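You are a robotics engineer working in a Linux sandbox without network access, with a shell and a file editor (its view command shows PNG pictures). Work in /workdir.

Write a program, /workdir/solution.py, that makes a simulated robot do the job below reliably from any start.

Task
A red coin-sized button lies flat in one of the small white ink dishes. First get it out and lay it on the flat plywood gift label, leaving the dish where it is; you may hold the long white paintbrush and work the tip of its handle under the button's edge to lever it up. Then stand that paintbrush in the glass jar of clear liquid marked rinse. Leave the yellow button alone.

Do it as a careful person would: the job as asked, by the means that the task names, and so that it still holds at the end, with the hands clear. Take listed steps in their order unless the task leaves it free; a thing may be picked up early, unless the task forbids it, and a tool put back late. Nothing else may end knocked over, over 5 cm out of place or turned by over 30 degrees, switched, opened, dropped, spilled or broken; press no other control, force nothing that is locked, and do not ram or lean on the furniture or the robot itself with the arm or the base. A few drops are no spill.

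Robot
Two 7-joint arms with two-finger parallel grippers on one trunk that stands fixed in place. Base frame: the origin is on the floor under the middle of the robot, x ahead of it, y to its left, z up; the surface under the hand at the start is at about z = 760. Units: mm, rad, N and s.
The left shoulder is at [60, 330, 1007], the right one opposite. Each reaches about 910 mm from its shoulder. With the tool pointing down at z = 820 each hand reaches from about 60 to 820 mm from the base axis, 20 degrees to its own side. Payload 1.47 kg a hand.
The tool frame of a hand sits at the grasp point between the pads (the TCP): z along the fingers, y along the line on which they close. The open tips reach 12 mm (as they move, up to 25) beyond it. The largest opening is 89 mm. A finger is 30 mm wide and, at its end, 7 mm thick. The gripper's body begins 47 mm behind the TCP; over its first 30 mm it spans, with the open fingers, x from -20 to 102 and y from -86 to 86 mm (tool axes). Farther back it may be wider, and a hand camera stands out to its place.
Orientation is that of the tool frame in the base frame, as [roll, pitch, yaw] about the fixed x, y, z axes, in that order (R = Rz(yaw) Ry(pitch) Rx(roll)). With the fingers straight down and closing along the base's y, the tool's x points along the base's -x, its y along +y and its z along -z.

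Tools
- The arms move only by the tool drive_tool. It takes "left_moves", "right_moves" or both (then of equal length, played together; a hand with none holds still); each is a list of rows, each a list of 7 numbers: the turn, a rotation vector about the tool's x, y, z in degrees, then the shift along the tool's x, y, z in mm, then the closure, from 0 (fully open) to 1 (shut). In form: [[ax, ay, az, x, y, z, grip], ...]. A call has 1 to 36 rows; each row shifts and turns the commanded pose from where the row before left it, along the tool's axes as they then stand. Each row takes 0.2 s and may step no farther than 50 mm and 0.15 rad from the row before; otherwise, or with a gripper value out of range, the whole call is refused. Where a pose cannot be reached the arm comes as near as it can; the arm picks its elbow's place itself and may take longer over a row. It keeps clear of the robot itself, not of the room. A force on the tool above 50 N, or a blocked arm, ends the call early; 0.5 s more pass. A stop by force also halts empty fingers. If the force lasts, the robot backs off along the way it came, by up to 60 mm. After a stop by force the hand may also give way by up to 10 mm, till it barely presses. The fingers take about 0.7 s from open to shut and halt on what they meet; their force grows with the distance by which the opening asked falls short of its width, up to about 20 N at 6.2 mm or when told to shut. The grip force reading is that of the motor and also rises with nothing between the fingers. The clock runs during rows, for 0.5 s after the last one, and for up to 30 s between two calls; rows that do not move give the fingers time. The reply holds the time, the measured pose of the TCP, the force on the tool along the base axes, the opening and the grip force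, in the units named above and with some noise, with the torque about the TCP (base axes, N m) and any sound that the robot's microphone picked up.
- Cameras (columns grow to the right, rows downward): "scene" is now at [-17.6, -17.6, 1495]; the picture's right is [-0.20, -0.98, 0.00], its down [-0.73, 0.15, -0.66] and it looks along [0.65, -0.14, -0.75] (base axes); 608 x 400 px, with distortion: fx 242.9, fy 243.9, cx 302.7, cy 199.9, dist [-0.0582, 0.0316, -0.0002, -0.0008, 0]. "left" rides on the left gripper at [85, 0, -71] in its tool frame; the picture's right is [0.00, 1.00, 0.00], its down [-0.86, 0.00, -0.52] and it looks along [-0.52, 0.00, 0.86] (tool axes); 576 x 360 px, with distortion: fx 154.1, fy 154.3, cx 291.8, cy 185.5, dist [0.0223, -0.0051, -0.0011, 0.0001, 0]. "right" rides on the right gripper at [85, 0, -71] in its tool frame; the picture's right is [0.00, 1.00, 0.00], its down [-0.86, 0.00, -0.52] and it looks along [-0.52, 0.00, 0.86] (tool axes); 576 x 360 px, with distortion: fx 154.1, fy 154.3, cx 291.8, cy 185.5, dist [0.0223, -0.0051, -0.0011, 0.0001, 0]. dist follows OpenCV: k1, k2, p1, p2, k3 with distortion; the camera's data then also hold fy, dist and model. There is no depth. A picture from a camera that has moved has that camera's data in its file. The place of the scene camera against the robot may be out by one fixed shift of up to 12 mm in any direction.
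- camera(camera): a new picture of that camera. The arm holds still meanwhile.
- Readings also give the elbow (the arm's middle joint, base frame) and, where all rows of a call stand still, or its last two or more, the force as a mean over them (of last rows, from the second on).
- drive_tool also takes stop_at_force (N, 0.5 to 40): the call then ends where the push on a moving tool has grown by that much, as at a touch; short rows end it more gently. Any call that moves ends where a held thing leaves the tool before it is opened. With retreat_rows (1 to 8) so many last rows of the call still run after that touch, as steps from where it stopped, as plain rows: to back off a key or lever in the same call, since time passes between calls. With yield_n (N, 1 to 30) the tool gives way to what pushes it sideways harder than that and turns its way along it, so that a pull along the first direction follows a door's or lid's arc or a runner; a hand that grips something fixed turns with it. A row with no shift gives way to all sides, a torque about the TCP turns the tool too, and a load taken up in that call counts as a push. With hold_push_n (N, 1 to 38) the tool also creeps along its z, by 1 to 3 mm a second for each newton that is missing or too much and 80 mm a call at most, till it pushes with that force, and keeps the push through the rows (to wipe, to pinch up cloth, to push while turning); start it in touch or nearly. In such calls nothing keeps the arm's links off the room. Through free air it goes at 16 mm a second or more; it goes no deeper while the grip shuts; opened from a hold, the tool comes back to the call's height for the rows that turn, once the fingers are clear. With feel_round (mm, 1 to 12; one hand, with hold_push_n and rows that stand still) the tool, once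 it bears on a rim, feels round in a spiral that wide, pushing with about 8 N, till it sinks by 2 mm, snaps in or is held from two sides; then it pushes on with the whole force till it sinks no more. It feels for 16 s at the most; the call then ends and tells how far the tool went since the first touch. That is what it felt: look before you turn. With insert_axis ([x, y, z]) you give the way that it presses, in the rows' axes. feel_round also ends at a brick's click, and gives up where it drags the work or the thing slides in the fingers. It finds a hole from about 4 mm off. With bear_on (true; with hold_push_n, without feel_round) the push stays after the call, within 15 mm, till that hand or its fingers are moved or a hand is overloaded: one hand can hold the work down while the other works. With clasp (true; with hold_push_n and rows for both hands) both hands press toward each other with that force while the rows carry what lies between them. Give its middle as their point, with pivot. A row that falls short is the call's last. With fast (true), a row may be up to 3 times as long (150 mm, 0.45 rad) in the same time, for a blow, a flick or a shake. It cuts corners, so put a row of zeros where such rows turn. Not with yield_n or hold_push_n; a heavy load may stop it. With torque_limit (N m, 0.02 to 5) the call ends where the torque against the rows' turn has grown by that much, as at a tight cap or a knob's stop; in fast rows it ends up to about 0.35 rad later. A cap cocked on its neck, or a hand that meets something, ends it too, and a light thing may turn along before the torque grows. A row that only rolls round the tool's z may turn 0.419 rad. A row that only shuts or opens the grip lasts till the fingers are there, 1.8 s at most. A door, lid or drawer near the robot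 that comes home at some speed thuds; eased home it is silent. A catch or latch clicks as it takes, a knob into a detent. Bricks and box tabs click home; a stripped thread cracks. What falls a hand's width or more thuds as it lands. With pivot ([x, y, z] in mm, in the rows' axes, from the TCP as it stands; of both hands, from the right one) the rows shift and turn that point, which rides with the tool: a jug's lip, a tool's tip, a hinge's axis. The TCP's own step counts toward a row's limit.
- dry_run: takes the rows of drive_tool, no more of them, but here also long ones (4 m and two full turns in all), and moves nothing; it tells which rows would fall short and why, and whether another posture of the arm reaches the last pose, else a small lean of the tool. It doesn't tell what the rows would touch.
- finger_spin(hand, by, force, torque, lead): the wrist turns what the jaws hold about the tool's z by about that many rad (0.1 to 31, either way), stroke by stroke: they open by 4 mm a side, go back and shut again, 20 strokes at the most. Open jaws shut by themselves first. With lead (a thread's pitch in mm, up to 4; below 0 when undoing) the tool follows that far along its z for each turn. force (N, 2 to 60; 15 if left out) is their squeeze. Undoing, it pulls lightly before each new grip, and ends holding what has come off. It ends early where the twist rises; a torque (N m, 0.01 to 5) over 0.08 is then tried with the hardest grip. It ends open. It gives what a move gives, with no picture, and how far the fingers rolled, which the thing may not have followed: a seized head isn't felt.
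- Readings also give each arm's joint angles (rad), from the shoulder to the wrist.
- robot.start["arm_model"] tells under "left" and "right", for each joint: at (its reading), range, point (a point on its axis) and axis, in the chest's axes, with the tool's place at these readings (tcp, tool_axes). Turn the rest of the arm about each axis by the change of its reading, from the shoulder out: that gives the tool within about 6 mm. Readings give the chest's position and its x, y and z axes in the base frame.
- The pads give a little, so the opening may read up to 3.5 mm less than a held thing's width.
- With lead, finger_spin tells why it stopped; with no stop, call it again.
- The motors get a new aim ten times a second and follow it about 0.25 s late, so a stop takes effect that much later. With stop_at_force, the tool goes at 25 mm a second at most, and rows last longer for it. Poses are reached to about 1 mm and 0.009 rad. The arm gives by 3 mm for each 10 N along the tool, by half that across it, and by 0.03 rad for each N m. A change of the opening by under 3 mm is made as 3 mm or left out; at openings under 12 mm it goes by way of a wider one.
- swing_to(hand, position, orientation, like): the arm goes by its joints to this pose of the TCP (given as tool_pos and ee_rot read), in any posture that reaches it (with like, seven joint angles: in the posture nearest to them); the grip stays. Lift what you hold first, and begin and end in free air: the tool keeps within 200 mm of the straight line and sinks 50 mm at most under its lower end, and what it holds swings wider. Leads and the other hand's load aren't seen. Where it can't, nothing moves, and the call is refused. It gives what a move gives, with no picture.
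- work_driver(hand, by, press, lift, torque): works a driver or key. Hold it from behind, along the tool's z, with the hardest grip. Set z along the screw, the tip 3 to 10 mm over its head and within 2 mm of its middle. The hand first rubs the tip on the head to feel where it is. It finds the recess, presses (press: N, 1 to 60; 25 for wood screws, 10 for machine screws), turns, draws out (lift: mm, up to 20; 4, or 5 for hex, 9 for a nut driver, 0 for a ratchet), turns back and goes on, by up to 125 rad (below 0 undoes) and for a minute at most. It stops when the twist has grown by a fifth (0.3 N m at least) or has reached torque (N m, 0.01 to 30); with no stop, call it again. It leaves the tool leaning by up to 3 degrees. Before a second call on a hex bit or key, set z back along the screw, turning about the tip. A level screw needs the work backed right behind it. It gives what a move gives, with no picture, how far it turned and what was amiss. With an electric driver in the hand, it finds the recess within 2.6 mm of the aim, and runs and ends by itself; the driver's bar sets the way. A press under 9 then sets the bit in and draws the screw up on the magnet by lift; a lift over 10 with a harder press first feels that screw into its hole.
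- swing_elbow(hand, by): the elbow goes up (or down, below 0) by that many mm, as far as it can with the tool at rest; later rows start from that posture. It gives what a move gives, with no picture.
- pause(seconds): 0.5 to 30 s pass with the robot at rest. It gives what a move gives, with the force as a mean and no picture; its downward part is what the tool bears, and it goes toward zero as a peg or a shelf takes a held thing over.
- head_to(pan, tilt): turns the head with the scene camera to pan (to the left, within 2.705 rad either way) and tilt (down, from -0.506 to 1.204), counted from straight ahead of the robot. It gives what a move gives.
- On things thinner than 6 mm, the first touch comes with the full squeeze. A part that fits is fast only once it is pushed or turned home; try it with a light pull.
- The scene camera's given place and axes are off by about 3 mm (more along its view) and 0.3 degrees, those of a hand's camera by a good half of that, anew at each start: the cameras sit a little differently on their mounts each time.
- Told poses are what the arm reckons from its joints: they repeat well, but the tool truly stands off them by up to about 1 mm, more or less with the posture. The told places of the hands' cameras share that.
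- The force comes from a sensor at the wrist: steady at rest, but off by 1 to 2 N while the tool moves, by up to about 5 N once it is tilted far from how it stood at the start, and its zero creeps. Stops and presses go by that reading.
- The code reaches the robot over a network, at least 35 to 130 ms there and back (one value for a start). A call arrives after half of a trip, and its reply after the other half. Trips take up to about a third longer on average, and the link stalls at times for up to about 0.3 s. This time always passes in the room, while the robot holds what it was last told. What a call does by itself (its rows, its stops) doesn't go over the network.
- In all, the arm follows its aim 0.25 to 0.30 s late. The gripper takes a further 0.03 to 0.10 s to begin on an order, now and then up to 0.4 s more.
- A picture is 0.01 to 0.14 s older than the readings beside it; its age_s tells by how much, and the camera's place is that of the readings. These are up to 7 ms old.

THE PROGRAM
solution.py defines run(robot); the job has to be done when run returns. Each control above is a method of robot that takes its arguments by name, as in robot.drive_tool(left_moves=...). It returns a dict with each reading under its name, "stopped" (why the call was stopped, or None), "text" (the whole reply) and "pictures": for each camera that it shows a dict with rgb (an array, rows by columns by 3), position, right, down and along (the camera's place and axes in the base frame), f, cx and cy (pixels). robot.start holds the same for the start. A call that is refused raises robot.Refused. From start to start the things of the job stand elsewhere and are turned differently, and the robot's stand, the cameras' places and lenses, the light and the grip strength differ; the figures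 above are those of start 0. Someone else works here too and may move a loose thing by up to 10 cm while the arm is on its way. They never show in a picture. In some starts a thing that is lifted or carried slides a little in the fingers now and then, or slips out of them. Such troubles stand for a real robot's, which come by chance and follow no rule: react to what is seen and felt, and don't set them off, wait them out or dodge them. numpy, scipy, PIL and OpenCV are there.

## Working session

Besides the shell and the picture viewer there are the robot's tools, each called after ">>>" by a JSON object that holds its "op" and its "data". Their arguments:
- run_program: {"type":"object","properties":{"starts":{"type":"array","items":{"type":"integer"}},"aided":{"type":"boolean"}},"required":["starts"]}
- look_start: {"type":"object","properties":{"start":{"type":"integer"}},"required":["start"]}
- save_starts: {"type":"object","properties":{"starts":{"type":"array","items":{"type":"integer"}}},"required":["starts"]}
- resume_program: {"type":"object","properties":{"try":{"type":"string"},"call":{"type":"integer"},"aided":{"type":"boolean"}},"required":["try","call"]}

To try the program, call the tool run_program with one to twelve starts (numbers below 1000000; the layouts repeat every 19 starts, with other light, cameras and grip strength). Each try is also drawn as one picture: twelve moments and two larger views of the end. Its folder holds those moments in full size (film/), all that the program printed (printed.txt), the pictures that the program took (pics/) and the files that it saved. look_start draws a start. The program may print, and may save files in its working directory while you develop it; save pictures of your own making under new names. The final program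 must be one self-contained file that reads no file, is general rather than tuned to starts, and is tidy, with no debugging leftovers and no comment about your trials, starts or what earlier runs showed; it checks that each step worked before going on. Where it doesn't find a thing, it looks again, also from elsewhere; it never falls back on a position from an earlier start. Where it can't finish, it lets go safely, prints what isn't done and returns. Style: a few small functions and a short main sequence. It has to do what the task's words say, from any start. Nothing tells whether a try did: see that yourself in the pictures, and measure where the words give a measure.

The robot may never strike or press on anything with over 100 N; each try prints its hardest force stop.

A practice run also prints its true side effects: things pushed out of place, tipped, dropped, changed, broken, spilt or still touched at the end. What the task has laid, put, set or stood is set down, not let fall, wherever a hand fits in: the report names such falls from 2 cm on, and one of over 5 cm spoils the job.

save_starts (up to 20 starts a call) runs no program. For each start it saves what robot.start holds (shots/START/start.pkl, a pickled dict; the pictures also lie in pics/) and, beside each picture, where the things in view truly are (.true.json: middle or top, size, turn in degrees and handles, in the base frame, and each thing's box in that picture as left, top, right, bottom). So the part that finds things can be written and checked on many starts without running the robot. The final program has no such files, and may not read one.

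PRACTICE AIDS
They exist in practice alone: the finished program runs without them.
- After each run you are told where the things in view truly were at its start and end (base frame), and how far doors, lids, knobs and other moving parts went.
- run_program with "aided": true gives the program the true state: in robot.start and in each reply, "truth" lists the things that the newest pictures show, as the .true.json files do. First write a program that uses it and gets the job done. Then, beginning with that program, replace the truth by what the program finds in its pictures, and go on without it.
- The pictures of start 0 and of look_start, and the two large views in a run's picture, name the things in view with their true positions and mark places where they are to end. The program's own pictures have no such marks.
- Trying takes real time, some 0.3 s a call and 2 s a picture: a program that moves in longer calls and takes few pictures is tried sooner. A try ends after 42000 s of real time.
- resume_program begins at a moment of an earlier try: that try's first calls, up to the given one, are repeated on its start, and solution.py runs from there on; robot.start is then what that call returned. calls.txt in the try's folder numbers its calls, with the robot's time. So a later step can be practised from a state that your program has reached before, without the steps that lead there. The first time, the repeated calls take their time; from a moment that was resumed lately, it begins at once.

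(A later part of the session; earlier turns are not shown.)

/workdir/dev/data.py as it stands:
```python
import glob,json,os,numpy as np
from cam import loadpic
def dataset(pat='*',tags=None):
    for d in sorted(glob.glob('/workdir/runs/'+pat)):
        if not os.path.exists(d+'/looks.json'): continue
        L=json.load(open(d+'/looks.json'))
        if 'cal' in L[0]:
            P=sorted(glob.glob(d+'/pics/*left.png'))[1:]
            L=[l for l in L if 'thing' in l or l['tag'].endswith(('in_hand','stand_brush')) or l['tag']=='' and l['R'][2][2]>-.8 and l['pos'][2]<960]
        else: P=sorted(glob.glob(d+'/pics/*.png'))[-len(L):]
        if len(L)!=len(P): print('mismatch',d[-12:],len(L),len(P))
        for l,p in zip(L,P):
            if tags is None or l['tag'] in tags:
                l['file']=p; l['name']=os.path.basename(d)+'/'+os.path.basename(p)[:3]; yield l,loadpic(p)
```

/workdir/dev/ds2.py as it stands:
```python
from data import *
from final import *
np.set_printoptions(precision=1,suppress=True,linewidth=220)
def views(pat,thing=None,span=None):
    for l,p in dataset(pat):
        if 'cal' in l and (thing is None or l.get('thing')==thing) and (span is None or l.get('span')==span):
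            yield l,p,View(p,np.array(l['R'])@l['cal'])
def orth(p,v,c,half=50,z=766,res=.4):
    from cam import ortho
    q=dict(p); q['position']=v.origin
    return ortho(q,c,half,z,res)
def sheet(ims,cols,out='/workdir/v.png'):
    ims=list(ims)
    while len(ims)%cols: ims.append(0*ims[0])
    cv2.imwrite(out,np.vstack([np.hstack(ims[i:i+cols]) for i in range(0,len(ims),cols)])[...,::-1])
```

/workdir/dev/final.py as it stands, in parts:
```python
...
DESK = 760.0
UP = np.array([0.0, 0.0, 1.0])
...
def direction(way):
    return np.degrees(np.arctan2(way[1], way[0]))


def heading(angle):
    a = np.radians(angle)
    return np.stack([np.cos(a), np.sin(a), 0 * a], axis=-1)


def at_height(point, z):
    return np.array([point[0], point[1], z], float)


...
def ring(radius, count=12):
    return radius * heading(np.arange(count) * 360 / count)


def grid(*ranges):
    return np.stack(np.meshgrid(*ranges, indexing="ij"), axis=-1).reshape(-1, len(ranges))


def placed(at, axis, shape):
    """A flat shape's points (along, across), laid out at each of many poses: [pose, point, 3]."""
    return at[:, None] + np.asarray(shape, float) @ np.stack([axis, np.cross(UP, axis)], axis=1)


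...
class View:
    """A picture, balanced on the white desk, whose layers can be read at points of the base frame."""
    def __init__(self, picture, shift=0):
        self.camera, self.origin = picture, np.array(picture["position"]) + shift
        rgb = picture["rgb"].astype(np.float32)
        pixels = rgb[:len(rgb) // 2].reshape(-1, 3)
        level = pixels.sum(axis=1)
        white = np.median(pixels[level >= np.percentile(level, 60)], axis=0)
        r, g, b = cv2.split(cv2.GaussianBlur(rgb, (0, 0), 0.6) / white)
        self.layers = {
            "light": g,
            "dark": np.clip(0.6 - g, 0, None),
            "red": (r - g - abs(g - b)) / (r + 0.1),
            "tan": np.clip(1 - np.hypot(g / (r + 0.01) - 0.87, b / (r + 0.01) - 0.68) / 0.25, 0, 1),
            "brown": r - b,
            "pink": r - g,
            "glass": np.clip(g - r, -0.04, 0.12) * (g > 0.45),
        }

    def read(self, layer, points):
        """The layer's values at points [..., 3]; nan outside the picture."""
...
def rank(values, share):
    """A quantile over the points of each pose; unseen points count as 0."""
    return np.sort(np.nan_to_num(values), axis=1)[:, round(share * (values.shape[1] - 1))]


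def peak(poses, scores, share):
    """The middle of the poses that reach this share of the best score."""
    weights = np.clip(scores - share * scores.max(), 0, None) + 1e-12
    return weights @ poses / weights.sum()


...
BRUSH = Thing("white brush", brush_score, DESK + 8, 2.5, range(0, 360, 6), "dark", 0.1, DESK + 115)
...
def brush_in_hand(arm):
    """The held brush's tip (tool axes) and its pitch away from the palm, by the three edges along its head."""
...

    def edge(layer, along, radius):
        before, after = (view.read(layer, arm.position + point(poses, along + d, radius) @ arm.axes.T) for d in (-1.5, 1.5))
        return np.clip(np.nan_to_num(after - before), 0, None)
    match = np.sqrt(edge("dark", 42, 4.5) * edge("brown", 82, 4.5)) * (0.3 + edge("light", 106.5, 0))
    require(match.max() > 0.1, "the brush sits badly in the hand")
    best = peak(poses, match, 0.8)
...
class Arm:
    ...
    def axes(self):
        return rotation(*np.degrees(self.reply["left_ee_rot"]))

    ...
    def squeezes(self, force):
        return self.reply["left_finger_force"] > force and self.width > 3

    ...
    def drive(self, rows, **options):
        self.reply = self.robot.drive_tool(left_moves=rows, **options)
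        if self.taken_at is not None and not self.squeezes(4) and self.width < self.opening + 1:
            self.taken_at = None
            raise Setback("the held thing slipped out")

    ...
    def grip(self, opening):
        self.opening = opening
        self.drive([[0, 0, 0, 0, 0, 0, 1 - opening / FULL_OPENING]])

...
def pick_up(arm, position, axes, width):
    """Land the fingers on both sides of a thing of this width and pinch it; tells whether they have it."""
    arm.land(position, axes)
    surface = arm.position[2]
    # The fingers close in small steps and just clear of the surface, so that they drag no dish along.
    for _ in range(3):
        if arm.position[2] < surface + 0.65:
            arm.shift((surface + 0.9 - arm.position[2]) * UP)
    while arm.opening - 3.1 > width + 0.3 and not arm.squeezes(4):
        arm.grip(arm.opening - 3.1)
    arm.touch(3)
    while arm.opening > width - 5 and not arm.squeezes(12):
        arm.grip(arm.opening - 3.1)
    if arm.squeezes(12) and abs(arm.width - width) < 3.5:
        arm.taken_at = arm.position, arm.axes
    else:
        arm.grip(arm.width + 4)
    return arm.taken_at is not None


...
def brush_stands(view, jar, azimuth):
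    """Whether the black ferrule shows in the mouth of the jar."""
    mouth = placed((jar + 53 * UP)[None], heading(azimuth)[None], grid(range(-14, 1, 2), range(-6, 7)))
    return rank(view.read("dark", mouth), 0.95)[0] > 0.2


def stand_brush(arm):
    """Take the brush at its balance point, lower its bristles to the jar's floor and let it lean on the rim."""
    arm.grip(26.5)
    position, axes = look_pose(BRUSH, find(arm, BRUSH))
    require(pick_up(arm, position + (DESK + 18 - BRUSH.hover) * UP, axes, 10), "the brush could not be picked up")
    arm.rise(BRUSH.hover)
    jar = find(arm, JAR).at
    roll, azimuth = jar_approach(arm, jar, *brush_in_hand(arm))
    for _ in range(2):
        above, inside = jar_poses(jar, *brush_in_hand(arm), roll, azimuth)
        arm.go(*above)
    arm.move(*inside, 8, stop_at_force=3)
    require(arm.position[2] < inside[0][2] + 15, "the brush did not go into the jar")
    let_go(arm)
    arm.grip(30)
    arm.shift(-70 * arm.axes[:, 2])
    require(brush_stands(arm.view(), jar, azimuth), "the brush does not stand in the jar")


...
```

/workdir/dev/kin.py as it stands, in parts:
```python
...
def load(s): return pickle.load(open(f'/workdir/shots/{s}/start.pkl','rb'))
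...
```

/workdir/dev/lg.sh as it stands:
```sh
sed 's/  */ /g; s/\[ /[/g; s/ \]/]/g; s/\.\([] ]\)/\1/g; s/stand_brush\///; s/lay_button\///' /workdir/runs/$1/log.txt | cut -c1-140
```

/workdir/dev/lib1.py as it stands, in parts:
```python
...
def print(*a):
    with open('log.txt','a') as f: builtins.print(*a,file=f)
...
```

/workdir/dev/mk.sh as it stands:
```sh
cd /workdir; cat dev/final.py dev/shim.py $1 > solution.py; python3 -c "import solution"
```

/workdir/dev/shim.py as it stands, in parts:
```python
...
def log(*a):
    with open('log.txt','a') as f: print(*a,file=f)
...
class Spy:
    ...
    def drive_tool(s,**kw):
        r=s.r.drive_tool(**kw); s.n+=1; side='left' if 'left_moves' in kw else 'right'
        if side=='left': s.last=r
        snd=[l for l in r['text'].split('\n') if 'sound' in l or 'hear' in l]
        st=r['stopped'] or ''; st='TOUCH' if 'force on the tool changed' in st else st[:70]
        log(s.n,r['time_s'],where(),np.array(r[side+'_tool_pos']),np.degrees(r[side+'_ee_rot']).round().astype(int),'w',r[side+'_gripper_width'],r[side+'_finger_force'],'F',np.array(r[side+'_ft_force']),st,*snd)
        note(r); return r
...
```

View /workdir/v.png

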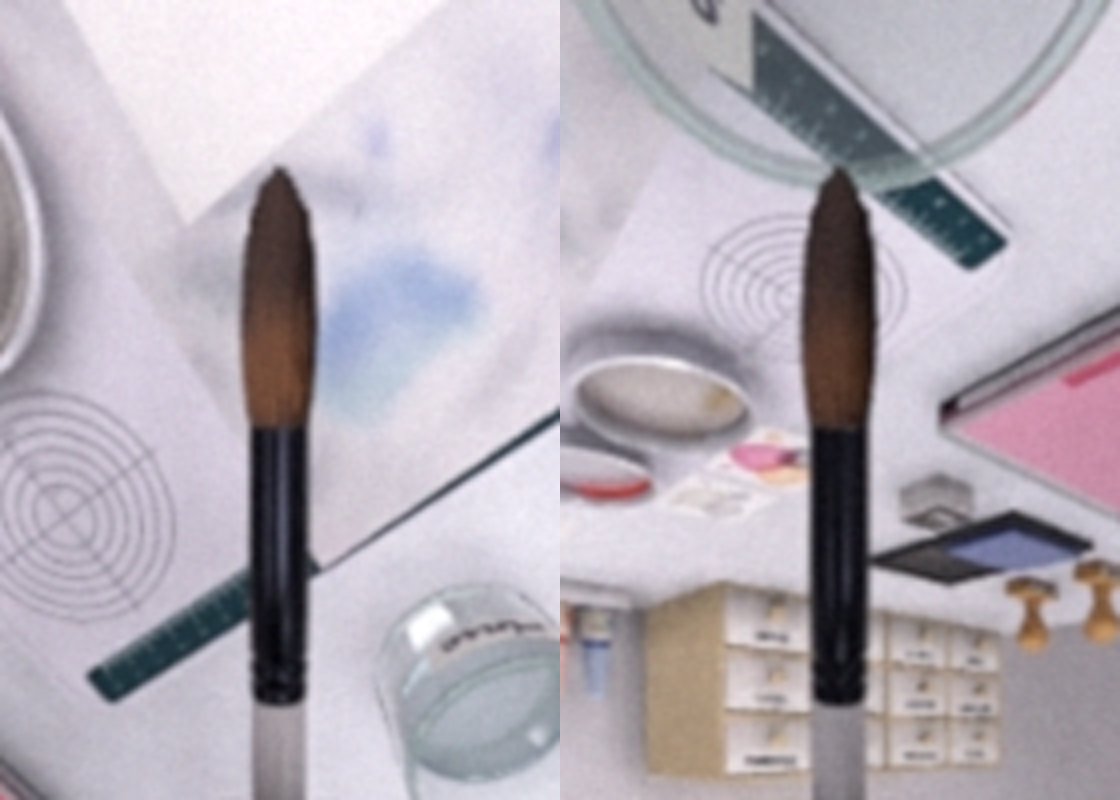

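```bash
cd /workdir && sh dev/lg.sh 015_start2 | sed -n '95,114p' | grep -v SEE | cut -c1-110; cat > dev/hand2.py <<'E'
from ds2 import *
import final, pickle
D=[];S=[]
for l,p,v in views('0*'):
    if l['tag'].endswith('in_hand'): D.append((l,p))
    elif 'thing' not in l: S.append((l,p))
print(len(D),len(S),set(l['tag'] for l,p in S))
pickle.dump((D,S),open('/tmp/hand2.pkl','wb'))
E
cd dev && python3 hand2.py 2>&1 | tail -8
```

```text
74 121.8 withdraw/rise [468.5 -66.2 1024.7] [180 66 -140] w 30.0 0.1 F [0.9 0.3 0] 
75 123.3 grip [468.6 -66.2 1024.5] [180 66 -140] w 25.8 0.1 F [0.8 0.3 0] 
76 128.3 find [667.8 -28.7 900.6] [-180 0 -43] w 25.8 0.2 F [0.3 -0.1 -0.1] 
78 130.8 find/candidates [528.9 21.4 1036.3] [180 -30 -33] w 25.8 0.0 F [0.3 0.1 0] 
80 135.7 find/candidates [334.2 222.6 1040] [180 -15 -21] w 25.8 0.1 F [0.2 0 0] 
82 138.8 find/candidates [372.4 -11.1 1035.7] [180 -30 -47] w 25.8 0.0 F [0.9 0.2 0.3] 
84 142.7 find/candidates [530.7 -131.9 1037.4] [-180 -30 -45] w 25.8 0.0 F [0.4 0.1 0.1] 
86 147.9 find/candidates [446.5 224.5 1036] [-180 -30 -15] w 25.8 0.1 F [0.3 -0.3 -0.2] 
88 152.1 find/candidates [379.9 299.1 1040.1] [180 0 -5] w 25.8 0.1 F [0.8 -0.3 0.3] 
90 153.6 grip [380 298.9 1040] [180 0 -5] w 25.8 0.1 F [0.6 0 0.2] 
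91 157.8 find [667.4 -27.5 898.2] [-180 0 -42] w 25.8 0.0 F [0.5 0 -0.3] 
 T brush([550, -49, 853], -69, 139) jar([506, -31, 792], 51, 0)
mismatch /012_start38 53 52
78 25 {'', 'stand_brush'}
```

```bash
cd /workdir/dev && cat > hand3.py <<'E'
from ds2 import *
import pickle
D,S=pickle.load(open('/tmp/hand2.pkl','rb'))
class A: pass
def mk(l,p):
    a=A(); a.position=np.array(l['pos']); a.axes=np.array(l['R']); v=View(p,a.axes@l['cal']); a.view=lambda:v; a.v=v; return a
def extra(v,p):
    rgb = p["rgb"].astype(np.float32); pixels = rgb[:len(rgb) // 2].reshape(-1, 3); level = pixels.sum(axis=1)
    white = np.median(pixels[level >= np.percentile(level, 60)], axis=0)
    r, g, b = cv2.split(cv2.GaussianBlur(rgb, (0, 0), 0.6) / white); v.rgb=(r,g,b); return r,g,b
if __name__=='__main__':
    rows=[]
    for l,p in D:
        a=mk(l,p); r,g,b=extra(a.v,p); a.v.layers.update(r=r,b=b)
        tip,pitch=brush_in_hand(a); base=np.array([0,0,21.5]); ax=(tip-base)/np.linalg.norm(tip-base)
        pts=a.position+(tip+np.outer([-20,-15,-10,-6,-3,-1,1.5,3],ax))@a.axes.T
        rows.append([a.v.read(k,pts) for k in('light','brown')])
    rows=np.array(rows); np.set_printoptions(precision=2)
    for k in range(2): print(np.nanpercentile(rows[:,k],[0,5,50,95,100],axis=0))
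E
python3 hand3.py
```

```text
[[0.15 0.13 0.12 0.12 0.1  0.12 0.62 0.45]
 [0.21 0.2  0.16 0.15 0.14 0.14 0.75 0.75]
 [0.28 0.28 0.21 0.19 0.19 0.2  0.91 0.92]
 [0.33 0.32 0.25 0.24 0.25 0.26 0.99 1.04]
 [0.34 0.34 0.27 0.25 0.46 0.39 1.01 1.08]]
[[ 0.13  0.1   0.05  0.04 -0.08 -0.08 -0.06 -0.08]
 [ 0.17  0.14  0.07  0.06  0.04  0.03 -0.03 -0.03]
 [ 0.23  0.21  0.1   0.07  0.07  0.06 -0.   -0.01]
 [ 0.26  0.24  0.12  0.09  0.09  0.08  0.03  0.05]
 [ 0.27  0.25  0.13  0.1   0.09  0.09  0.44  0.43]]
```

```bash
cd /workdir/dev && cat > hand4.py <<'E'
from hand3 import *
def bih(arm):
    view = arm.view()
    poses = grid(np.arange(-30, 30, 0.25), np.arange(-30, 40, 0.5))
    def point(poses, along, radius=0):
        axis, back = (heading(poses[..., 1] + turn)[..., [0, 2, 1]] for turn in (0, -90))
        return np.array([0, 0, 21.5]) + (poses[..., :1] + along) * axis + radius * back
    def edge(layer, along, radius, sign=1):
        before, after = (view.read(layer, arm.position + point(poses, along + d, radius) @ arm.axes.T) for d in (-1.5, 1.5))
        return np.clip(sign*np.nan_to_num(after - before), 0, None)
    match = np.sqrt(edge("dark", 42, 4.5) * edge("brown", 82, 4.5)) * (0.3 + 2*edge("bristle", 106.5, 0,-1))
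    best = peak(poses, match, 0.8)
    return point(best, 106), best[1], match.max()
E=[]
for l,p in D:
    a=mk(l,p); r,g,b=extra(a.v,p); a.v.layers['bristle']=np.clip(0.6-g,0,None)*np.clip((r-b)/0.04,0,1)
    t0,p0=brush_in_hand(a); t1,p1,m=bih(a)
    c,yaw,tilt=l['truth']['brush']; hp=np.degrees(np.arccos(a.axes[2,0]))
    E.append([p0-(hp-tilt),p1-(hp-tilt),m,t1[0]-t0[0],hp>100])
E=np.array(E); np.set_printoptions(precision=2)
for f in (0,1): print(np.percentile(E[E[:,4]==f,:4],[0,5,50,95,100],axis=0).T)
E
python3 hand4.py
```

```text
[[-4.42 -3.75 -0.07 17.66 18.78]
 [-4.03 -3.36  0.3  18.22 19.21]
 [ 0.22  0.32  0.35  0.38  0.39]
 [-0.47 -0.32 -0.17 -0.09 -0.08]]
[[-9.35 -8.15 -1.36 17.02 18.15]
 [-4.07 -3.15 -0.89 17.6  18.59]
 [ 0.23  0.31  0.35  0.37  0.38]
 [-2.2  -1.86 -0.2  -0.05  0.11]]
```

```bash
cd /workdir/dev && sed -i 's/p0-(hp-tilt),p1-(hp-tilt)/p0+(hp-tilt),p1+(hp-tilt)/' hand4.py && python3 hand4.py && cat > hand5.py <<'E'
from hand3 import *
ims=[]
for l,p in S:
    a=mk(l,p); jar=at_height(l['truth']['jar'][0],DESK); az=direction(a.axes[:,0]); c=np.array(l['truth']['brush'][0])
    old=rank(a.v.read("dark", placed((jar + 53 * UP)[None], heading(az)[None], grid(range(-14, 1, 2), range(-6, 7)))), 0.95)[0]
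    out=[]
    for shift in (0,25):
        side=np.cross(UP,heading(az))
        line=jar+shift*side+np.array([[r,z] for r,z in zip(np.linspace(8,-9,6),np.linspace(29,48,6))])@np.array([heading(az),UP])
        pts=line+np.arange(-10,11)[:,None,None]*side
        out.append(rank(a.v.read('dark',pts),0.2).max())
    print(l['name'][:12],'%.2f'%old,np.round(out,2).tolist(),end=' | ')
E
python3 hand5.py
```

```text
[[-7.9  -2.5  -0.62  1.42  2.2 ]
 [-7.31 -2.03 -0.14  2.12  2.64]
 [ 0.22  0.32  0.35  0.38  0.39]
 [-0.47 -0.32 -0.17 -0.09 -0.08]]
[[-9.96 -8.58 -0.94  0.76  1.49]
 [-9.69 -1.73 -0.49  1.81  1.93]
 [ 0.23  0.31  0.35  0.37  0.38]
 [-2.2  -1.86 -0.2  -0.05  0.11]]
008_start6/1 0.29 [0.07000000029802322, 0.0] | 009_start10/ 0.53 [0.4000000059604645, 0.0] | 009_start12/ 0.47 [0.25999999046325684, 0.0] | 009_start16/ 0.52 [0.3100000023841858, 0.0] | 009_start9/0 0.44 [0.27000001072883606, 0.0] | 010_start3/1 0.51 [0.28999999165534973, 0.0] | 010_start4/1 0.42 [0.0, 0.0] | 011_start14/ 0.49 [0.27000001072883606, 0.0] | 011_start17/ 0.50 [0.28999999165534973, 0.0] | 011_start18/ 0.49 [0.25999999046325684, 0.0] | 011_start22/ 0.47 [0.25999999046325684, 0.0] | 011_start23/ 0.48 [0.15000000596046448, 0.0] | 011_start26/ 0.44 [0.25999999046325684, 0.0] | 011_start7/1 0.45 [0.27000001072883606, 0.0] | 011_start8/0 0.48 [0.25, 0.0] | 012_start38/ 0.35 [0.4000000059604645, 0.0] | 012_start49/ 0.32 [0.28999999165534973, 0.0] | 015_start0/0 0.51 [0.4300000071525574, 0.0] | 015_start1/0 0.49 [0.0, 0.0] | 015_start11/ 0.48 [0.03999999910593033, 0.0] | 015_start13/ 0.47 [0.23999999463558197, 0.0] | 015_start15/ 0.50 [0.28999999165534973, 0.0] | 015_start16/ 0.51 [0.3100000023841858, 0.0] | 015_start2/0 0.21 [0.25999999046325684, 0.0] | 015_start5/0 0.49 [0.0, 0.0] | 
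```

```bash
cd /workdir/dev && cat > hand5.py <<'E'
from hand3 import *
ims=[]
for l,p in S:
    a=mk(l,p); jar=at_height(l['truth']['jar'][0],DESK); az=direction(a.axes[:,0]); side=np.cross(UP,heading(az))
    r,g,b=extra(a.v,p); a.v.layers.update(r=r,b=b)
    G=grid(np.arange(85,0,-.5),np.arange(-40,40,.5)); pts=jar+G[:,:1]*UP+G[:,1:]*side
    im=np.stack([a.v.read(k,pts).reshape(170,160) for k in('r','light','b')],-1); ims.append((np.nan_to_num(im).clip(0,1.1)*230).astype(np.uint8))
    out=[]
    for shift in (0,-20,20):
        G=grid(range(32,57,2),range(-8,9)); pts=jar+G[:,:1]*UP+(G[:,1:]+shift)*side
        out.append(float(rank(a.v.read('dark',pts)[None],0.9)[0]))
    print('%.2f/%.2f'%(out[0],max(out[1:])),end=' ')
sheet(ims,7)
E
python3 hand5.py
```

```text
0.27/0.07 0.49/0.00 0.27/0.00 0.38/0.01 0.27/0.00 0.30/0.00 0.42/0.00 0.27/0.01 0.33/0.08 0.27/0.05 0.37/0.00 0.42/0.02 0.27/0.00 0.27/0.00 0.33/0.02 0.44/0.00 0.40/0.01 0.45/0.00 0.43/0.00 0.41/0.01 0.25/0.05 0.44/0.00 0.40/0.01 0.25/0.03 0.27/0.04 
```

View /workdir/v.png

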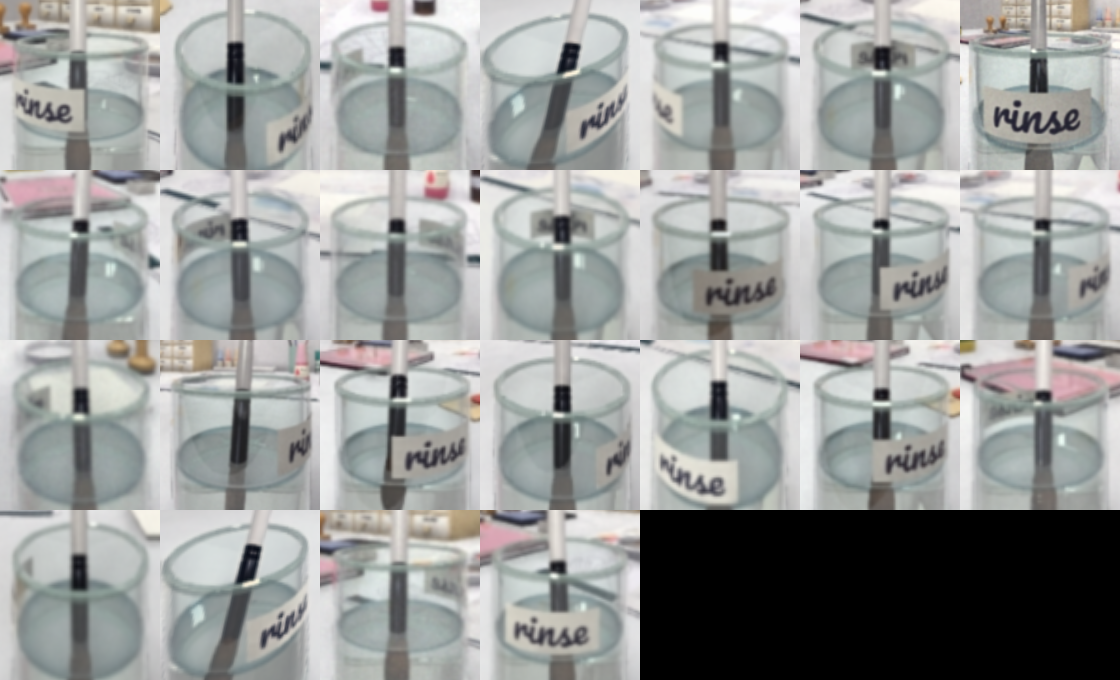

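```bash
cd /workdir && python3 - <<'E'
s=open('dev/final.py').read()
def rep(a,b):
    global s
    assert s.count(a)==1,a
    s=s.replace(a,b)
rep('''            "brown": r - b,
''','''            "brown": r - b,
            "bristle": np.clip(0.6 - g, 0, None) * np.clip((r - b) / 0.04, 0, 1),
''')
rep('''    def edge(layer, along, radius):
        before, after = (view.read(layer, arm.position + point(poses, along + d, radius) @ arm.axes.T) for d in (-1.5, 1.5))
        return np.clip(np.nan_to_num(after - before), 0, None)
    match = np.sqrt(edge("dark", 42, 4.5) * edge("brown", 82, 4.5)) * (0.3 + edge("light", 106.5, 0))
''','''    def edge(layer, outside, inside, radius):
        low, high = (view.read(layer, arm.position + point(poses, x, radius) @ arm.axes.T) for x in (outside, inside))
        return np.clip(np.nan_to_num(high - low), 0, None)
    match = np.sqrt(edge("dark", 40.5, 43.5, 4.5) * edge("brown", 80.5, 83.5, 4.5)) * (0.3 + 2 * edge("bristle", 108, 105, 0))
''')
rep('''        if self.taken_at is not None and not self.squeezes(4) and self.width < self.opening + 1:
            self.taken_at = None
''','''        closed_on_nothing = not self.squeezes(4) and self.width < self.opening + 1
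        if self.taken_at is not None and (closed_on_nothing or "left the tool" in str(self.reply["stopped"])):
            self.taken_at = None
''')
rep('''    """Whether the black ferrule shows in the mouth of the jar."""
    mouth = placed((jar + 53 * UP)[None], heading(azimuth)[None], grid(range(-14, 1, 2), range(-6, 7)))
    return rank(view.read("dark", mouth), 0.95)[0] > 0.2
''','''    """Whether the black ferrule shows in the upper middle of the jar."""
    window = jar + grid(range(36, 61, 2), range(-9, 10)) @ np.array([UP, heading(azimuth + 90)])
    return rank(view.read("dark", window[None]), 0.9)[0] > 0.16
''')
rep('''"the brush could not be picked up")
''','''"the brush could not be picked up")
    del arm.seen[BRUSH]
''')
open('dev/final.py','w').write(s)
E
cd dev && cat > hand6.py <<'E'
from hand3 import *
for l,p in D:
    a=mk(l,p); t,pi=brush_in_hand(a); c,yaw,tilt=l['truth']['brush']; e=pi+np.degrees(np.arccos(a.axes[2,0]))-tilt
    if abs(e)>2.3: print(l['name'],t,round(pi,1),round(e,1),c,tilt,np.array(l['pos']))
r=[]
for l,p in S:
    a=mk(l,p); jar=at_height(l['truth']['jar'][0],DESK); az=direction(a.axes[:,0])
    r.append([brush_stands(a.v,jar+d,az) for d in ring(3,6)]+[brush_stands(a.v,jar+s*22*heading(az+90),az) for s in(-1,1)])
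print(np.array(r).sum(0),len(r))
E
python3 hand6.py; grep -h "left the tool" /workdir/runs/0*/log.txt | wc -l;  grep -h -A2 "left the tool" /workdir/runs/01*/log.txt | grep -c SETBACK; grep -h "left the tool" /workdir/runs/01*/log.txt | wc -l
```

```text
012_start49/177 [103.6   0.   19.2] -1.3 -7.2 [364, 112, 890] 96 [372.3 106.4 900.2]
012_start49/179 [103.6   0.   19. ] -1.4 -7.3 [364, 112, 890] 96 [372.3 106.4 900.2]
012_start49/181 [103.    0.   15.1] -3.5 -9.7 [361, 84, 951] 155 [350.2  76.5 948.2]
015_start1/081 [103.5   0.   41.4] 10.9 2.6 [536, -128, 878] 98 [ 543.4 -133.7  901. ]
015_start1/083 [103.5   0.   41.5] 10.9 2.6 [537, -128, 878] 98 [ 543.4 -133.7  901. ]
[25 25 25 25 25 25  0  0] 25
32
1
26
```

```bash
cd /workdir && sh dev/mk.sh && echo ok
```

```text
ok
```

>>> {"op": "run_program", "data": {"starts": [2,5,21,24], "aided": true}}

```text
start 2: the program ran to its end; ended at 115 s after 74 calls; force stops 0; side effects: none; picture: runs/016_start2/film.png
truly, at the start (base frame, mm): red two-hole button middle [699.0, 34.0, 768.0], turned -90.0 degrees; plywood gift label middle [311.0, 58.0, 761.0], turned -14.0 degrees; white filbert brush middle [661.0, -23.0, 767.0], turned 47.0 degrees; rinse jar middle [501.0, -38.0, 792.0], turned 70.0 degrees; yellow two-hole button middle [350.0, -100.0, 762.0], turned -90.0 degrees; platform lid middle [561.0, 229.0, 774.0], turned to -0.2 degrees (shut 0.0, open 172.0); stamping platform middle [562.0, 231.0, 769.0], turned -90.0 degrees; stained paper towel middle [708.0, -102.0, 762.0], its own corners [[562.0, -14.0, 762.0], [570.0, -203.0, 762.0], [854.0, -191.0, 762.0], [847.0, -2.0, 762.0]], 100% lying open; craft mat middle [711.0, -105.0, 761.0], turned -90.0 degrees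; white card middle [712.0, -99.0, 763.0], its own corners [[659.0, -29.0, 762.0], [658.0, -169.0, 763.0], [766.0, -169.0, 763.0], [767.0, -30.0, 763.0]], 100% lying open; rose ink cap middle [766.0, -257.0, 843.0], turned -90.0 degrees; unglazed tile coaster middle [540.0, -435.0, 764.0], turned -90.0 degrees; spray pump middle [760.0, -323.0, 858.0], slid to -0.0 (shut 0.0, open 6.0); black ink cube lid middle [700.0, 210.0, 776.0], turned -90.0 degrees; black ink cube middle [700.0, 210.0, 768.0], turned -90.0 degrees; dish of thinned peach ink middle [699.0, 34.0, 769.0], turned -90.0 degrees
truly, at the end (base frame, mm): red two-hole button middle [312.0, 57.0, 765.0], turned -113.0 degrees; plywood gift label middle [311.0, 58.0, 761.0], turned -14.0 degrees; white filbert brush middle [535.0, -6.0, 852.0], turned -51.0 degrees; rinse jar middle [501.0, -38.0, 792.0], turned 70.0 degrees; yellow two-hole button middle [350.0, -100.0, 762.0], turned -90.0 degrees; stained paper towel middle [708.0, -102.0, 762.0], its own corners [[562.0, -13.0, 762.0], [570.0, -202.0, 762.0], [854.0, -191.0, 762.0], [847.0, -3.0, 762.0]], 100% lying open; dish of thinned peach ink middle [699.0, 34.0, 769.0], turned -90.0 degrees; white card middle [712.0, -99.0, 763.0], its own corners [[659.0, -29.0, 763.0], [657.0, -168.0, 763.0], [765.0, -169.0, 763.0], [767.0, -30.0, 763.0]], 100% lying open; craft mat middle [711.0, -105.0, 761.0], turned -90.0 degrees; platform lid middle [561.0, 229.0, 774.0], turned to -0.2 degrees (shut 0.0, open 172.0); rose ink cap middle [766.0, -257.0, 843.0], turned -90.0 degrees; stamping platform middle [562.0, 231.0, 769.0], turned -90.0 degrees; three-colour ink swatch middle [732.0, 115.0, 761.0], its own corners [[700.0, 146.0, 760.0], [700.0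, 83.0, 762.0], [763.0, 83.0, 762.0], [763.0, 146.0, 760.0]], 100% lying open; rose ink bottle middle [766.0, -257.0, 811.0], turned -90.0 degrees; dish of thinned rose ink middle [793.0, 31.0, 769.0], turned -90.0 degrees; peach ink cap middle [808.0, -261.0, 843.0], turned -90.0 degrees
truly, parts that move: platform lid turns from 0 (shut) to 172 (open) degrees: -0.2 at the start, -0.2 to -0.2 on the way, -0.2 at the end; spray pump slides from 0 (shut) to 6 (open) mm: -0 at the start, -0 to -0 on the way, -0 at the end

start 5: the program ran to its end; ended at 150 s after 97 calls; force stops 0; side effects: none; picture: runs/016_start5/film.png
truly, at the start (base frame, mm): red two-hole button middle [699.0, 134.0, 768.0], turned -90.0 degrees; plywood gift label middle [360.0, 258.0, 761.0], turned -134.0 degrees; white filbert brush middle [661.0, 77.0, 767.0], turned 47.0 degrees; rinse jar middle [473.0, 55.0, 792.0], turned -51.0 degrees; yellow two-hole button middle [350.0, 0.0, 762.0], turned -90.0 degrees; platform lid middle [561.0, 329.0, 774.0], turned to -0.2 degrees (shut 0.0, open 172.0); stamping platform middle [562.0, 331.0, 769.0], turned -90.0 degrees; stained paper towel middle [708.0, -2.0, 762.0], its own corners [[562.0, 86.0, 762.0], [570.0, -103.0, 762.0], [855.0, -91.0, 762.0], [847.0, 98.0, 762.0]], 100% lying open; craft mat middle [711.0, -5.0, 761.0], turned -90.0 degrees; white card middle [712.0, 1.0, 763.0], its own corners [[659.0, 71.0, 762.0], [658.0, -69.0, 763.0], [766.0, -69.0, 763.0], [767.0, 70.0, 763.0]], 100% lying open; unglazed tile coaster middle [540.0, -335.0, 764.0], turned -90.0 degrees; rose ink cap middle [766.0, -157.0, 843.0], turned -90.0 degrees
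truly, at the end (base frame, mm): red two-hole button middle [362.0, 257.0, 765.0], turned -90.0 degrees; plywood gift label middle [360.0, 258.0, 761.0], turned -134.0 degrees; white filbert brush middle [492.0, 97.0, 853.0], turned -25.0 degrees; rinse jar middle [473.0, 55.0, 792.0], turned -51.0 degrees; yellow two-hole button middle [350.0, 0.0, 762.0], turned -90.0 degrees; stained paper towel middle [708.0, -2.0, 762.0], its own corners [[562.0, 86.0, 762.0], [570.0, -102.0, 762.0], [855.0, -91.0, 762.0], [847.0, 98.0, 762.0]], 100% lying open; white card middle [712.0, 1.0, 763.0], its own corners [[659.0, 71.0, 763.0], [658.0, -69.0, 763.0], [766.0, -69.0, 763.0], [767.0, 70.0, 763.0]], 100% lying open; craft mat middle [711.0, -5.0, 761.0], turned -90.0 degrees; dish of thinned peach ink middle [699.0, 133.0, 769.0], turned -90.0 degrees; platform lid middle [561.0, 329.0, 774.0], turned to -0.2 degrees (shut 0.0, open 172.0); stamping platform middle [562.0, 331.0, 769.0], turned -90.0 degrees; three-colour ink swatch middle [732.0, 215.0, 761.0], its own corners [[700.0, 246.0, 760.0], [700.0, 183.0, 762.0], [763.0, 183.0, 762.0], [763.0, 246.0, 760.0]], 100% lying open; dish of thinned rose ink middle [793.0, 131.0, 769.0], turned -90.0 degrees; unglazed tile coaster middle [540.0, -335.0, 764.0], turned -90.0 degrees
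truly, parts that move: platform lid turns from 0 (shut) to 172 (open) degrees: -0.2 at the start, -0.2 to -0.2 on the way, -0.2 at the end; spray pump slides from 0 (shut) to 6 (open) mm: -0 at the start, -0 to -0 on the way, -0 at the end
Setback: the held thing slipped out.

start 21: the program ran to its end; ended at 119 s after 74 calls; force stops 0; side effects: none; picture: runs/016_start21/film.png
truly, at the start (base frame, mm): red two-hole button middle [699.0, 34.0, 768.0], turned -90.0 degrees; plywood gift label middle [311.0, 58.0, 761.0], turned -14.0 degrees; white filbert brush middle [661.0, -23.0, 767.0], turned 47.0 degrees; rinse jar middle [501.0, -38.0, 792.0], turned 70.0 degrees; yellow two-hole button middle [350.0, -100.0, 762.0], turned -90.0 degrees; platform lid middle [561.0, 229.0, 774.0], turned to -0.2 degrees (shut 0.0, open 172.0); stamping platform middle [562.0, 231.0, 769.0], turned -90.0 degrees
truly, at the end (base frame, mm): red two-hole button middle [313.0, 57.0, 765.0], turned -112.0 degrees; plywood gift label middle [311.0, 58.0, 761.0], turned -14.0 degrees; white filbert brush middle [540.0, -5.0, 854.0], turned -54.0 degrees; rinse jar middle [501.0, -38.0, 792.0], turned 70.0 degrees; yellow two-hole button middle [350.0, -100.0, 762.0], turned -90.0 degrees; stained paper towel middle [708.0, -102.0, 762.0], its own corners [[562.0, -13.0, 762.0], [570.0, -202.0, 762.0], [854.0, -191.0, 762.0], [847.0, -2.0, 762.0]], 100% lying open; white card middle [712.0, -99.0, 763.0], its own corners [[659.0, -29.0, 763.0], [657.0, -168.0, 763.0], [765.0, -169.0, 763.0], [767.0, -30.0, 763.0]], 100% lying open; dish of thinned peach ink middle [699.0, 34.0, 769.0], turned -90.0 degrees; craft mat middle [711.0,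 -105.0, 761.0], turned -90.0 degrees; rose ink cap middle [766.0, -257.0, 843.0], turned -90.0 degrees; platform lid middle [561.0, 229.0, 774.0], turned to -0.2 degrees (shut 0.0, open 172.0); stamping platform middle [562.0, 231.0, 769.0], turned -90.0 degrees; three-colour ink swatch middle [732.0, 115.0, 761.0], its own corners [[700.0, 146.0, 760.0], [700.0, 83.0, 762.0], [763.0, 83.0, 762.0], [763.0, 146.0, 760.0]], 100% lying open; rose ink bottle middle [766.0, -257.0, 811.0], turned -90.0 degrees; dish of thinned rose ink middle [793.0, 31.0, 769.0], turned -90.0 degrees; peach ink cap middle [808.0, -261.0, 843.0], turned -90.0 degrees
truly, parts that move: platform lid turns from 0 (shut) to 172 (open) degrees: -0.2 at the start, -0.2 to -0.2 on the way, -0.2 at the end

start 24: the program ran to its end; ended at 263 s after 149 calls; force stops 0; side effects: none; picture: runs/016_start24/film.png
truly, at the start (base frame, mm): red two-hole button middle [699.0, 134.0, 768.0], turned -90.0 degrees; plywood gift label middle [360.0, 258.0, 761.0], turned -134.0 degrees; white filbert brush middle [661.0, 77.0, 767.0], turned 47.0 degrees; rinse jar middle [473.0, 55.0, 792.0], turned -51.0 degrees; yellow two-hole button middle [350.0, 0.0, 762.0], turned -90.0 degrees; platform lid middle [561.0, 329.0, 774.0], turned to -0.2 degrees (shut 0.0, open 172.0); stamping platform middle [562.0, 331.0, 769.0], turned -90.0 degrees; unglazed tile coaster middle [540.0, -335.0, 764.0], turned -90.0 degrees
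truly, at the end (base frame, mm): red two-hole button middle [361.0, 259.0, 765.0], turned -87.0 degrees; plywood gift label middle [360.0, 258.0, 761.0], turned -134.0 degrees; white filbert brush middle [492.0, 97.0, 853.0], turned -25.0 degrees; rinse jar middle [473.0, 55.0, 792.0], turned -51.0 degrees; yellow two-hole button middle [350.0, 0.0, 762.0], turned -90.0 degrees; stained paper towel middle [707.0, -4.0, 762.0], its own corners [[560.0, 83.0, 762.0], [570.0, -106.0, 762.0], [854.0, -91.0, 762.0], [845.0, 98.0, 762.0]], 100% lying open; white card middle [711.0, -1.0, 763.0], its own corners [[656.0, 69.0, 763.0], [657.0, -71.0, 763.0], [765.0, -70.0, 763.0], [764.0, 69.0, 763.0]], 100% lying open; craft mat middle [711.0, -5.0, 761.0], turned -90.0 degrees; dish of thinned peach ink middle [699.0, 133.0, 769.0], turned -90.0 degrees; platform lid middle [561.0, 329.0, 774.0], turned to -0.2 degrees (shut 0.0, open 172.0); stamping platform middle [562.0, 331.0, 769.0], turned -90.0 degrees; three-colour ink swatch middle [732.0, 215.0, 761.0], its own corners [[700.0, 246.0, 760.0], [700.0, 183.0, 762.0], [763.0, 183.0, 762.0], [763.0, 246.0, 760.0]], 100% lying open; peach ink cap middle [808.0, -161.0, 843.0], turned -90.0 degrees; dish of thinned rose ink middle [793.0, 131.0, 769.0], turned -90.0 degrees; unglazed tile coaster middle [540.0, -335.0, 764.0], turned -90.0 degrees
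truly, parts that move: platform lid turns from 0 (shut) to 172 (open) degrees: -0.2 at the start, -0.2 to -0.2 on the way, -0.2 at the end; spray pump slides from 0 (shut) to 6 (open) mm: -0 at the start, -0 to -0 on the way, -0 at the end
Setback: the brush could not be picked up.
Setback: the brush could not be picked up.
Setback: the brush could not be picked up.
Setback: the brush could not be picked up.
```

```bash
cd /workdir && sh dev/lg.sh 016_start24 | grep -B19 -A2 -m1 'SETBACK the brush' | cut -c1-130; echo ...; sh dev/lg.sh 016_start24 | grep -B3 -A1 'SETBACK the brush' | grep -v SETBACK | tail -n 14 | cut -c1-130; echo ...; sh dev/lg.sh 016_start24 | grep -B9 -m1 'HAND' | cut -c1-130
```

```text
47 71.4 grip [359.9 258.2 865.3] [-180 0 -13] w 26.7 0.0 F [0.1 0.1 -0.1] 
48 74.6 find [668.5 72.7 901] [-180 0 -42] w 26.7 0.0 F [0.5 -0.2 0.5] 
 SEE brush 130 0.97 [712 31.6] 318 err [0.9 1.4]
50 75.8 pick_up/land [667.3 71.9 862.9] [180 0 -42] w 26.7 0.0 F [-0.1 -0.1 0.2] 
51 78.8 pick_up/land [668 71.1 803.1] [-180 0 -42] w 26.7 0.1 F [0.3 0.2 0.6] 
52 85.0 pick_up/land/touch [667.5 71.4 788.1] [-180 0 -42] w 26.7 0.0 F [0.1 0.2 0.6] TOUCH
53 85.7 pick_up [667.3 71.5 788.9] [-180 0 -42] w 26.7 0.1 F [0.1 0.1 0] 
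54 86.5 pick_up/grip [667.3 71.6 788.9] [-180 0 -42] w 23.6 0.1 F [0.2 0 -0.1] 
55 87.3 pick_up/grip [667.3 71.5 789] [-180 0 -42] w 20.8 0.1 F [0.1 0.1 -0.1] 
56 88.1 pick_up/grip [667.3 71.5 789] [-180 0 -42] w 16.7 0.0 F [0.2 0.2 0.1] 
57 89.4 pick_up/grip [667.3 71.6 788.9] [-180 0 -42] w 13.6 0.1 F [0.3 0.2 0] 
58 90.7 pick_up/grip [667.3 71.5 788.9] [-180 0 -42] w 10.8 0.0 F [0.2 0.1 -0.1] 
 T brush([661, 77, 767], 48, 89)
59 92.2 pick_up/touch [667.6 71.4 788.1] [-180 0 -42] w 10.8 0.1 F [0 0.4 0.5] TOUCH
60 97.8 pick_up/grip [667.6 71.4 788.2] [-180 0 -42] w 9.9 8.2 F [0.2 0.2 0.3] 
 T brush([661, 78, 767], 48, 89)
61 103.4 pick_up/grip [667.6 71.4 788.2] [-180 0 -42] w 9.9 8.1 F [0.2 0.3 0.3] 
62 104.4 pick_up/grip [667.6 71.4 788.3] [-180 0 -42] w 13.6 0.1 F [0.3 0.4 0.4] 
 T brush([659, 77, 767], 48, 89)
!!! SETBACK the brush could not be picked up
63 106.1 withdraw/rise [667.4 72.2 802.3] [-180 0 -42] w 13.6 0.0 F [0.3 0.2 0.1] 
 T brush([660, 77, 767], 48, 89)
...
78 135.1 pick_up/grip [666.9 71.2 788.5] [180 0 -41] w 9.9 4.9 F [0.2 0.3 -0.1] 
79 140.7 pick_up/grip [666.9 71.2 788.5] [180 0 -41] w 9.9 5.6 F [0.2 0.4 0.1] 
80 141.6 pick_up/grip [666.9 71.2 788.6] [180 0 -41] w 13.6 0.1 F [0.3 0.5 0.1] 
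81 143.2 withdraw/rise [666.6 71.4 802.3] [180 0 -41] w 13.6 0.1 F [-0.2 0.3 -0.1] 
--
97 178.2 pick_up/grip [667.5 71.9 788.3] [-180 0 -41] w 9.9 8.4 F [0.3 0.3 0] 
98 179.2 pick_up/grip [667.6 72 788.4] [-180 0 -41] w 13.6 0.1 F [0.5 0.6 0.1] 
 T brush([660, 77, 767], 49, 89)
99 180.7 withdraw/rise [667.7 71.8 802.3] [-180 0 -41] w 13.6 0.0 F [0.2 0.1 -0.2] 
--
115 215.7 pick_up/grip [667.3 70.7 788.3] [-180 0 -41] w 9.9 5.4 F [0.1 0.3 0.2] 
116 216.7 pick_up/grip [667.3 70.7 788.4] [-180 0 -41] w 13.6 0.2 F [0.1 0.6 0.4] 
 T brush([659, 76, 767], 49, 89)
117 218.2 withdraw/rise [667.8 71.2 802] [-180 0 -41] w 13.6 0.0 F [0 0.3 -0.2] 
...
 T brush([659, 77, 767], 51, 89)
133 245.2 rise [666.6 70.5 802] [180 0 -39] w 9.9 20.5 F [0.2 0.3 -0.3] 
 T brush([659, 77, 781], 51, 89)
134 246.6 rise [666.4 70.6 899.5] [180 0 -39] w 9.9 19.6 F [-0.1 0.2 -0.5] 
 T brush([658, 77, 878], 51, 89)
135 248.4 find [512.1 114.1 900.1] [180 0 -26] w 9.9 19.7 F [0.4 0 -0.4] 
 T brush([503, 119, 879], 64, 89)
 SEE jar 130 1.59 [473.3 55.5] 0 err [0.3 0.5]
 T brush([503, 119, 880], 64, 89)
 HAND [103.8 0 16.7] -2.6
```

```bash
cd /workdir && python3 - <<'E'
import glob,re
for f in sorted(glob.glob('runs/01[0156]*/log.txt')):
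    L=[l for l in open(f) if re.match(r'\d+ \d+\.\d',l)]
    out=[]
    for a,b in zip(L,L[1:]):
        if 'pick_up/touch' in a and 'grip' in b:
            wa=float(re.search(r' w (\S+)',a)[1]); wb,fb=re.search(r' w (\S+) (\S+)',b).groups()
            if wa<15: out.append(f"{wa}>{wb}/{fb}N/{float(b.split()[1])-float(a.split()[1]):.1f}s")
    print(f[5:-8].replace('_start','s'),*out,end=' | ')
E
cp solution.py /tmp/sol_keep.py
cat > solution.py <<'E'
def run(robot):
    for o in (7.9, 4.8, 1.7, 0):
        r = robot.drive_tool(left_moves=[[0,0,0,0,0,0,1-o/89]])
        print(o, r['time_s'], r['left_gripper_width'], r['left_finger_force'], r['text'][:260] if o == 7.9 else '')
        r = robot.pause(seconds=0.5); print('  ', r['left_gripper_width'], r['left_finger_force'])
E
```

```text
010s3 10.8>10.1/18.8N/1.3s | 010s4 10.8>10.0/15.3N/1.3s | 010s7 | 011s14 10.8>10.0/17.6N/1.4s | 011s17 10.9>9.9/18.7N/1.4s | 011s18 10.8>10.0/16.9N/1.0s | 011s22 10.3>9.9/18.1N/1.3s | 011s23 10.9>10.1/18.0N/1.1s | 011s26 10.8>10.0/15.7N/1.2s | 011s7 10.8>10.1/26.0N/1.5s | 011s8 10.9>9.9/17.6N/1.0s | 015s0 11.2>10.0/3.2N/1.3s | 015s1 10.9>9.9/18.9N/1.4s | 015s11 10.8>10.0/19.1N/1.4s | 015s13 10.5>9.9/22.7N/1.4s | 015s15 10.8>9.9/18.4N/1.4s | 015s16 10.8>9.9/18.0N/1.3s | 015s2 10.6>9.9/17.9N/1.1s | 015s5 10.8>10.0/18.6N/0.8s | 016s2 10.6>9.9/17.6N/1.3s | 016s21 10.9>9.9/17.1N/1.1s | 016s24 10.8>9.9/8.2N/5.6s 11.2>9.9/4.9N/5.6s 10.8>9.9/8.0N/5.6s 11.2>9.9/5.3N/5.6s 10.5>9.9/20.0N/1.2s | 016s5 10.8>10.0/18.6N/1.0s | 
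```

>>> {"op": "resume_program", "data": {"try": "016_start24", "call": 59, "aided": true}}

```text
start 24: the program ran to its end; ended at 110 s after 8 calls; force stops 0; side effects: brush is still touched; card is still touched; picture: runs/017_start24/film.png
truly, at the start (base frame, mm): red two-hole button middle [699.0, 134.0, 768.0], turned -90.0 degrees; plywood gift label middle [360.0, 258.0, 761.0], turned -134.0 degrees; white filbert brush middle [661.0, 77.0, 767.0], turned 47.0 degrees; rinse jar middle [473.0, 55.0, 792.0], turned -51.0 degrees; yellow two-hole button middle [350.0, 0.0, 762.0], turned -90.0 degrees; platform lid middle [561.0, 329.0, 774.0], turned to -0.2 degrees (shut 0.0, open 172.0); stamping platform middle [562.0, 331.0, 769.0], turned -90.0 degrees; unglazed tile coaster middle [540.0, -335.0, 764.0], turned -90.0 degrees
truly, at the end (base frame, mm): red two-hole button middle [361.0, 259.0, 765.0], turned -87.0 degrees; plywood gift label middle [360.0, 258.0, 761.0], turned -134.0 degrees; white filbert brush middle [661.0, 78.0, 767.0], turned 48.0 degrees; rinse jar middle [473.0, 55.0, 792.0], turned -51.0 degrees; dish of thinned peach ink middle [699.0, 133.0, 769.0], turned -90.0 degrees; white card middle [712.0, 1.0, 762.0], its own corners [[659.0, 71.0, 762.0], [658.0, -68.0, 763.0], [766.0, -69.0, 763.0], [767.0, 70.0, 763.0]], 100% lying open; stained paper towel middle [708.0, -2.0, 762.0], its own corners [[562.0, 87.0, 762.0], [570.0, -102.0, 762.0], [855.0, -91.0, 762.0], [847.0, 98.0, 762.0]], 100% lying open; craft mat middle [711.0, -5.0, 761.0], turned -90.0 degrees; dish of thinned rose ink middle [793.0, 131.0, 769.0], turned -90.0 degrees; three-colour ink swatch middle [732.0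, 215.0, 761.0], its own corners [[700.0, 246.0, 760.0], [700.0, 183.0, 762.0], [763.0, 183.0, 762.0], [763.0, 246.0, 760.0]], 100% lying open; grey ink swatch middle [805.0, 215.0, 761.0], its own corners [[774.0, 246.0, 760.0], [774.0, 183.0, 762.0], [836.0, 183.0, 762.0], [836.0, 246.0, 760.0]], 100% lying open; black ink cube lid middle [700.0, 310.0, 776.0], turned -90.0 degrees; black ink cube middle [700.0, 310.0, 768.0], turned -90.0 degrees; rose ink bottle middle [766.0, -157.0, 811.0], turned -90.0 degrees; rose ink cap middle [766.0, -157.0, 843.0], turned -90.0 degrees; peach ink bottle middle [808.0, -161.0, 811.0], turned -90.0 degrees
truly, parts that move: platform lid turns from 0 (shut) to 172 (open) degrees: -0.2 at the start, -0.2 to -0.2 on the way, -0.2 at the end; spray pump slides from 0 (shut) to 6 (open) mm: -0 at the start, -0 to -0 on the way, -0 at the end
7.9 97.8 9.9 7.9 time_s: 97.8
left_tool_pos: [667.6, 71.2, 788.4]
left_ee_rot: [-3.14, -0.002, -0.733]
left_ft_force: [0.1, 0.0, 0.1]
left_mean force: [0.11, 0.15, 0.19]
left_moment: [-0.01, 0.04, -0.01]
left_gripper_width: 9.9
left_finger_force: 7.9
left_joint angles: [0.419,
   9.9 8.4
4.8 104.5 9.9 8.7 
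   9.9 8.2
1.7 107.0 9.9 19.9 
   9.9 20.2
0 108.8 9.9 19.5 
   9.9 20.0
```

```bash
cd /workdir && python3 - <<'E'
s=open('dev/final.py').read()
a='''    while arm.opening > width - 5 and not arm.squeezes(12):
        arm.grip(arm.opening - 3.1)
'''
assert s.count(a)==1
s=s.replace(a,'''    while arm.opening > width - 9 and not arm.squeezes(12):
        arm.grip(max(arm.opening - 3.1, 0))
''')
open('dev/final.py','w').write(s)
E
cp dev/final.py solution.py && python3 -c "import solution" && (python3 -m pyflakes solution.py 2>/dev/null; wc -l solution.py; grep -n "open(\|truth\|start [0-9]" solution.py)
```

```text
570 solution.py
```

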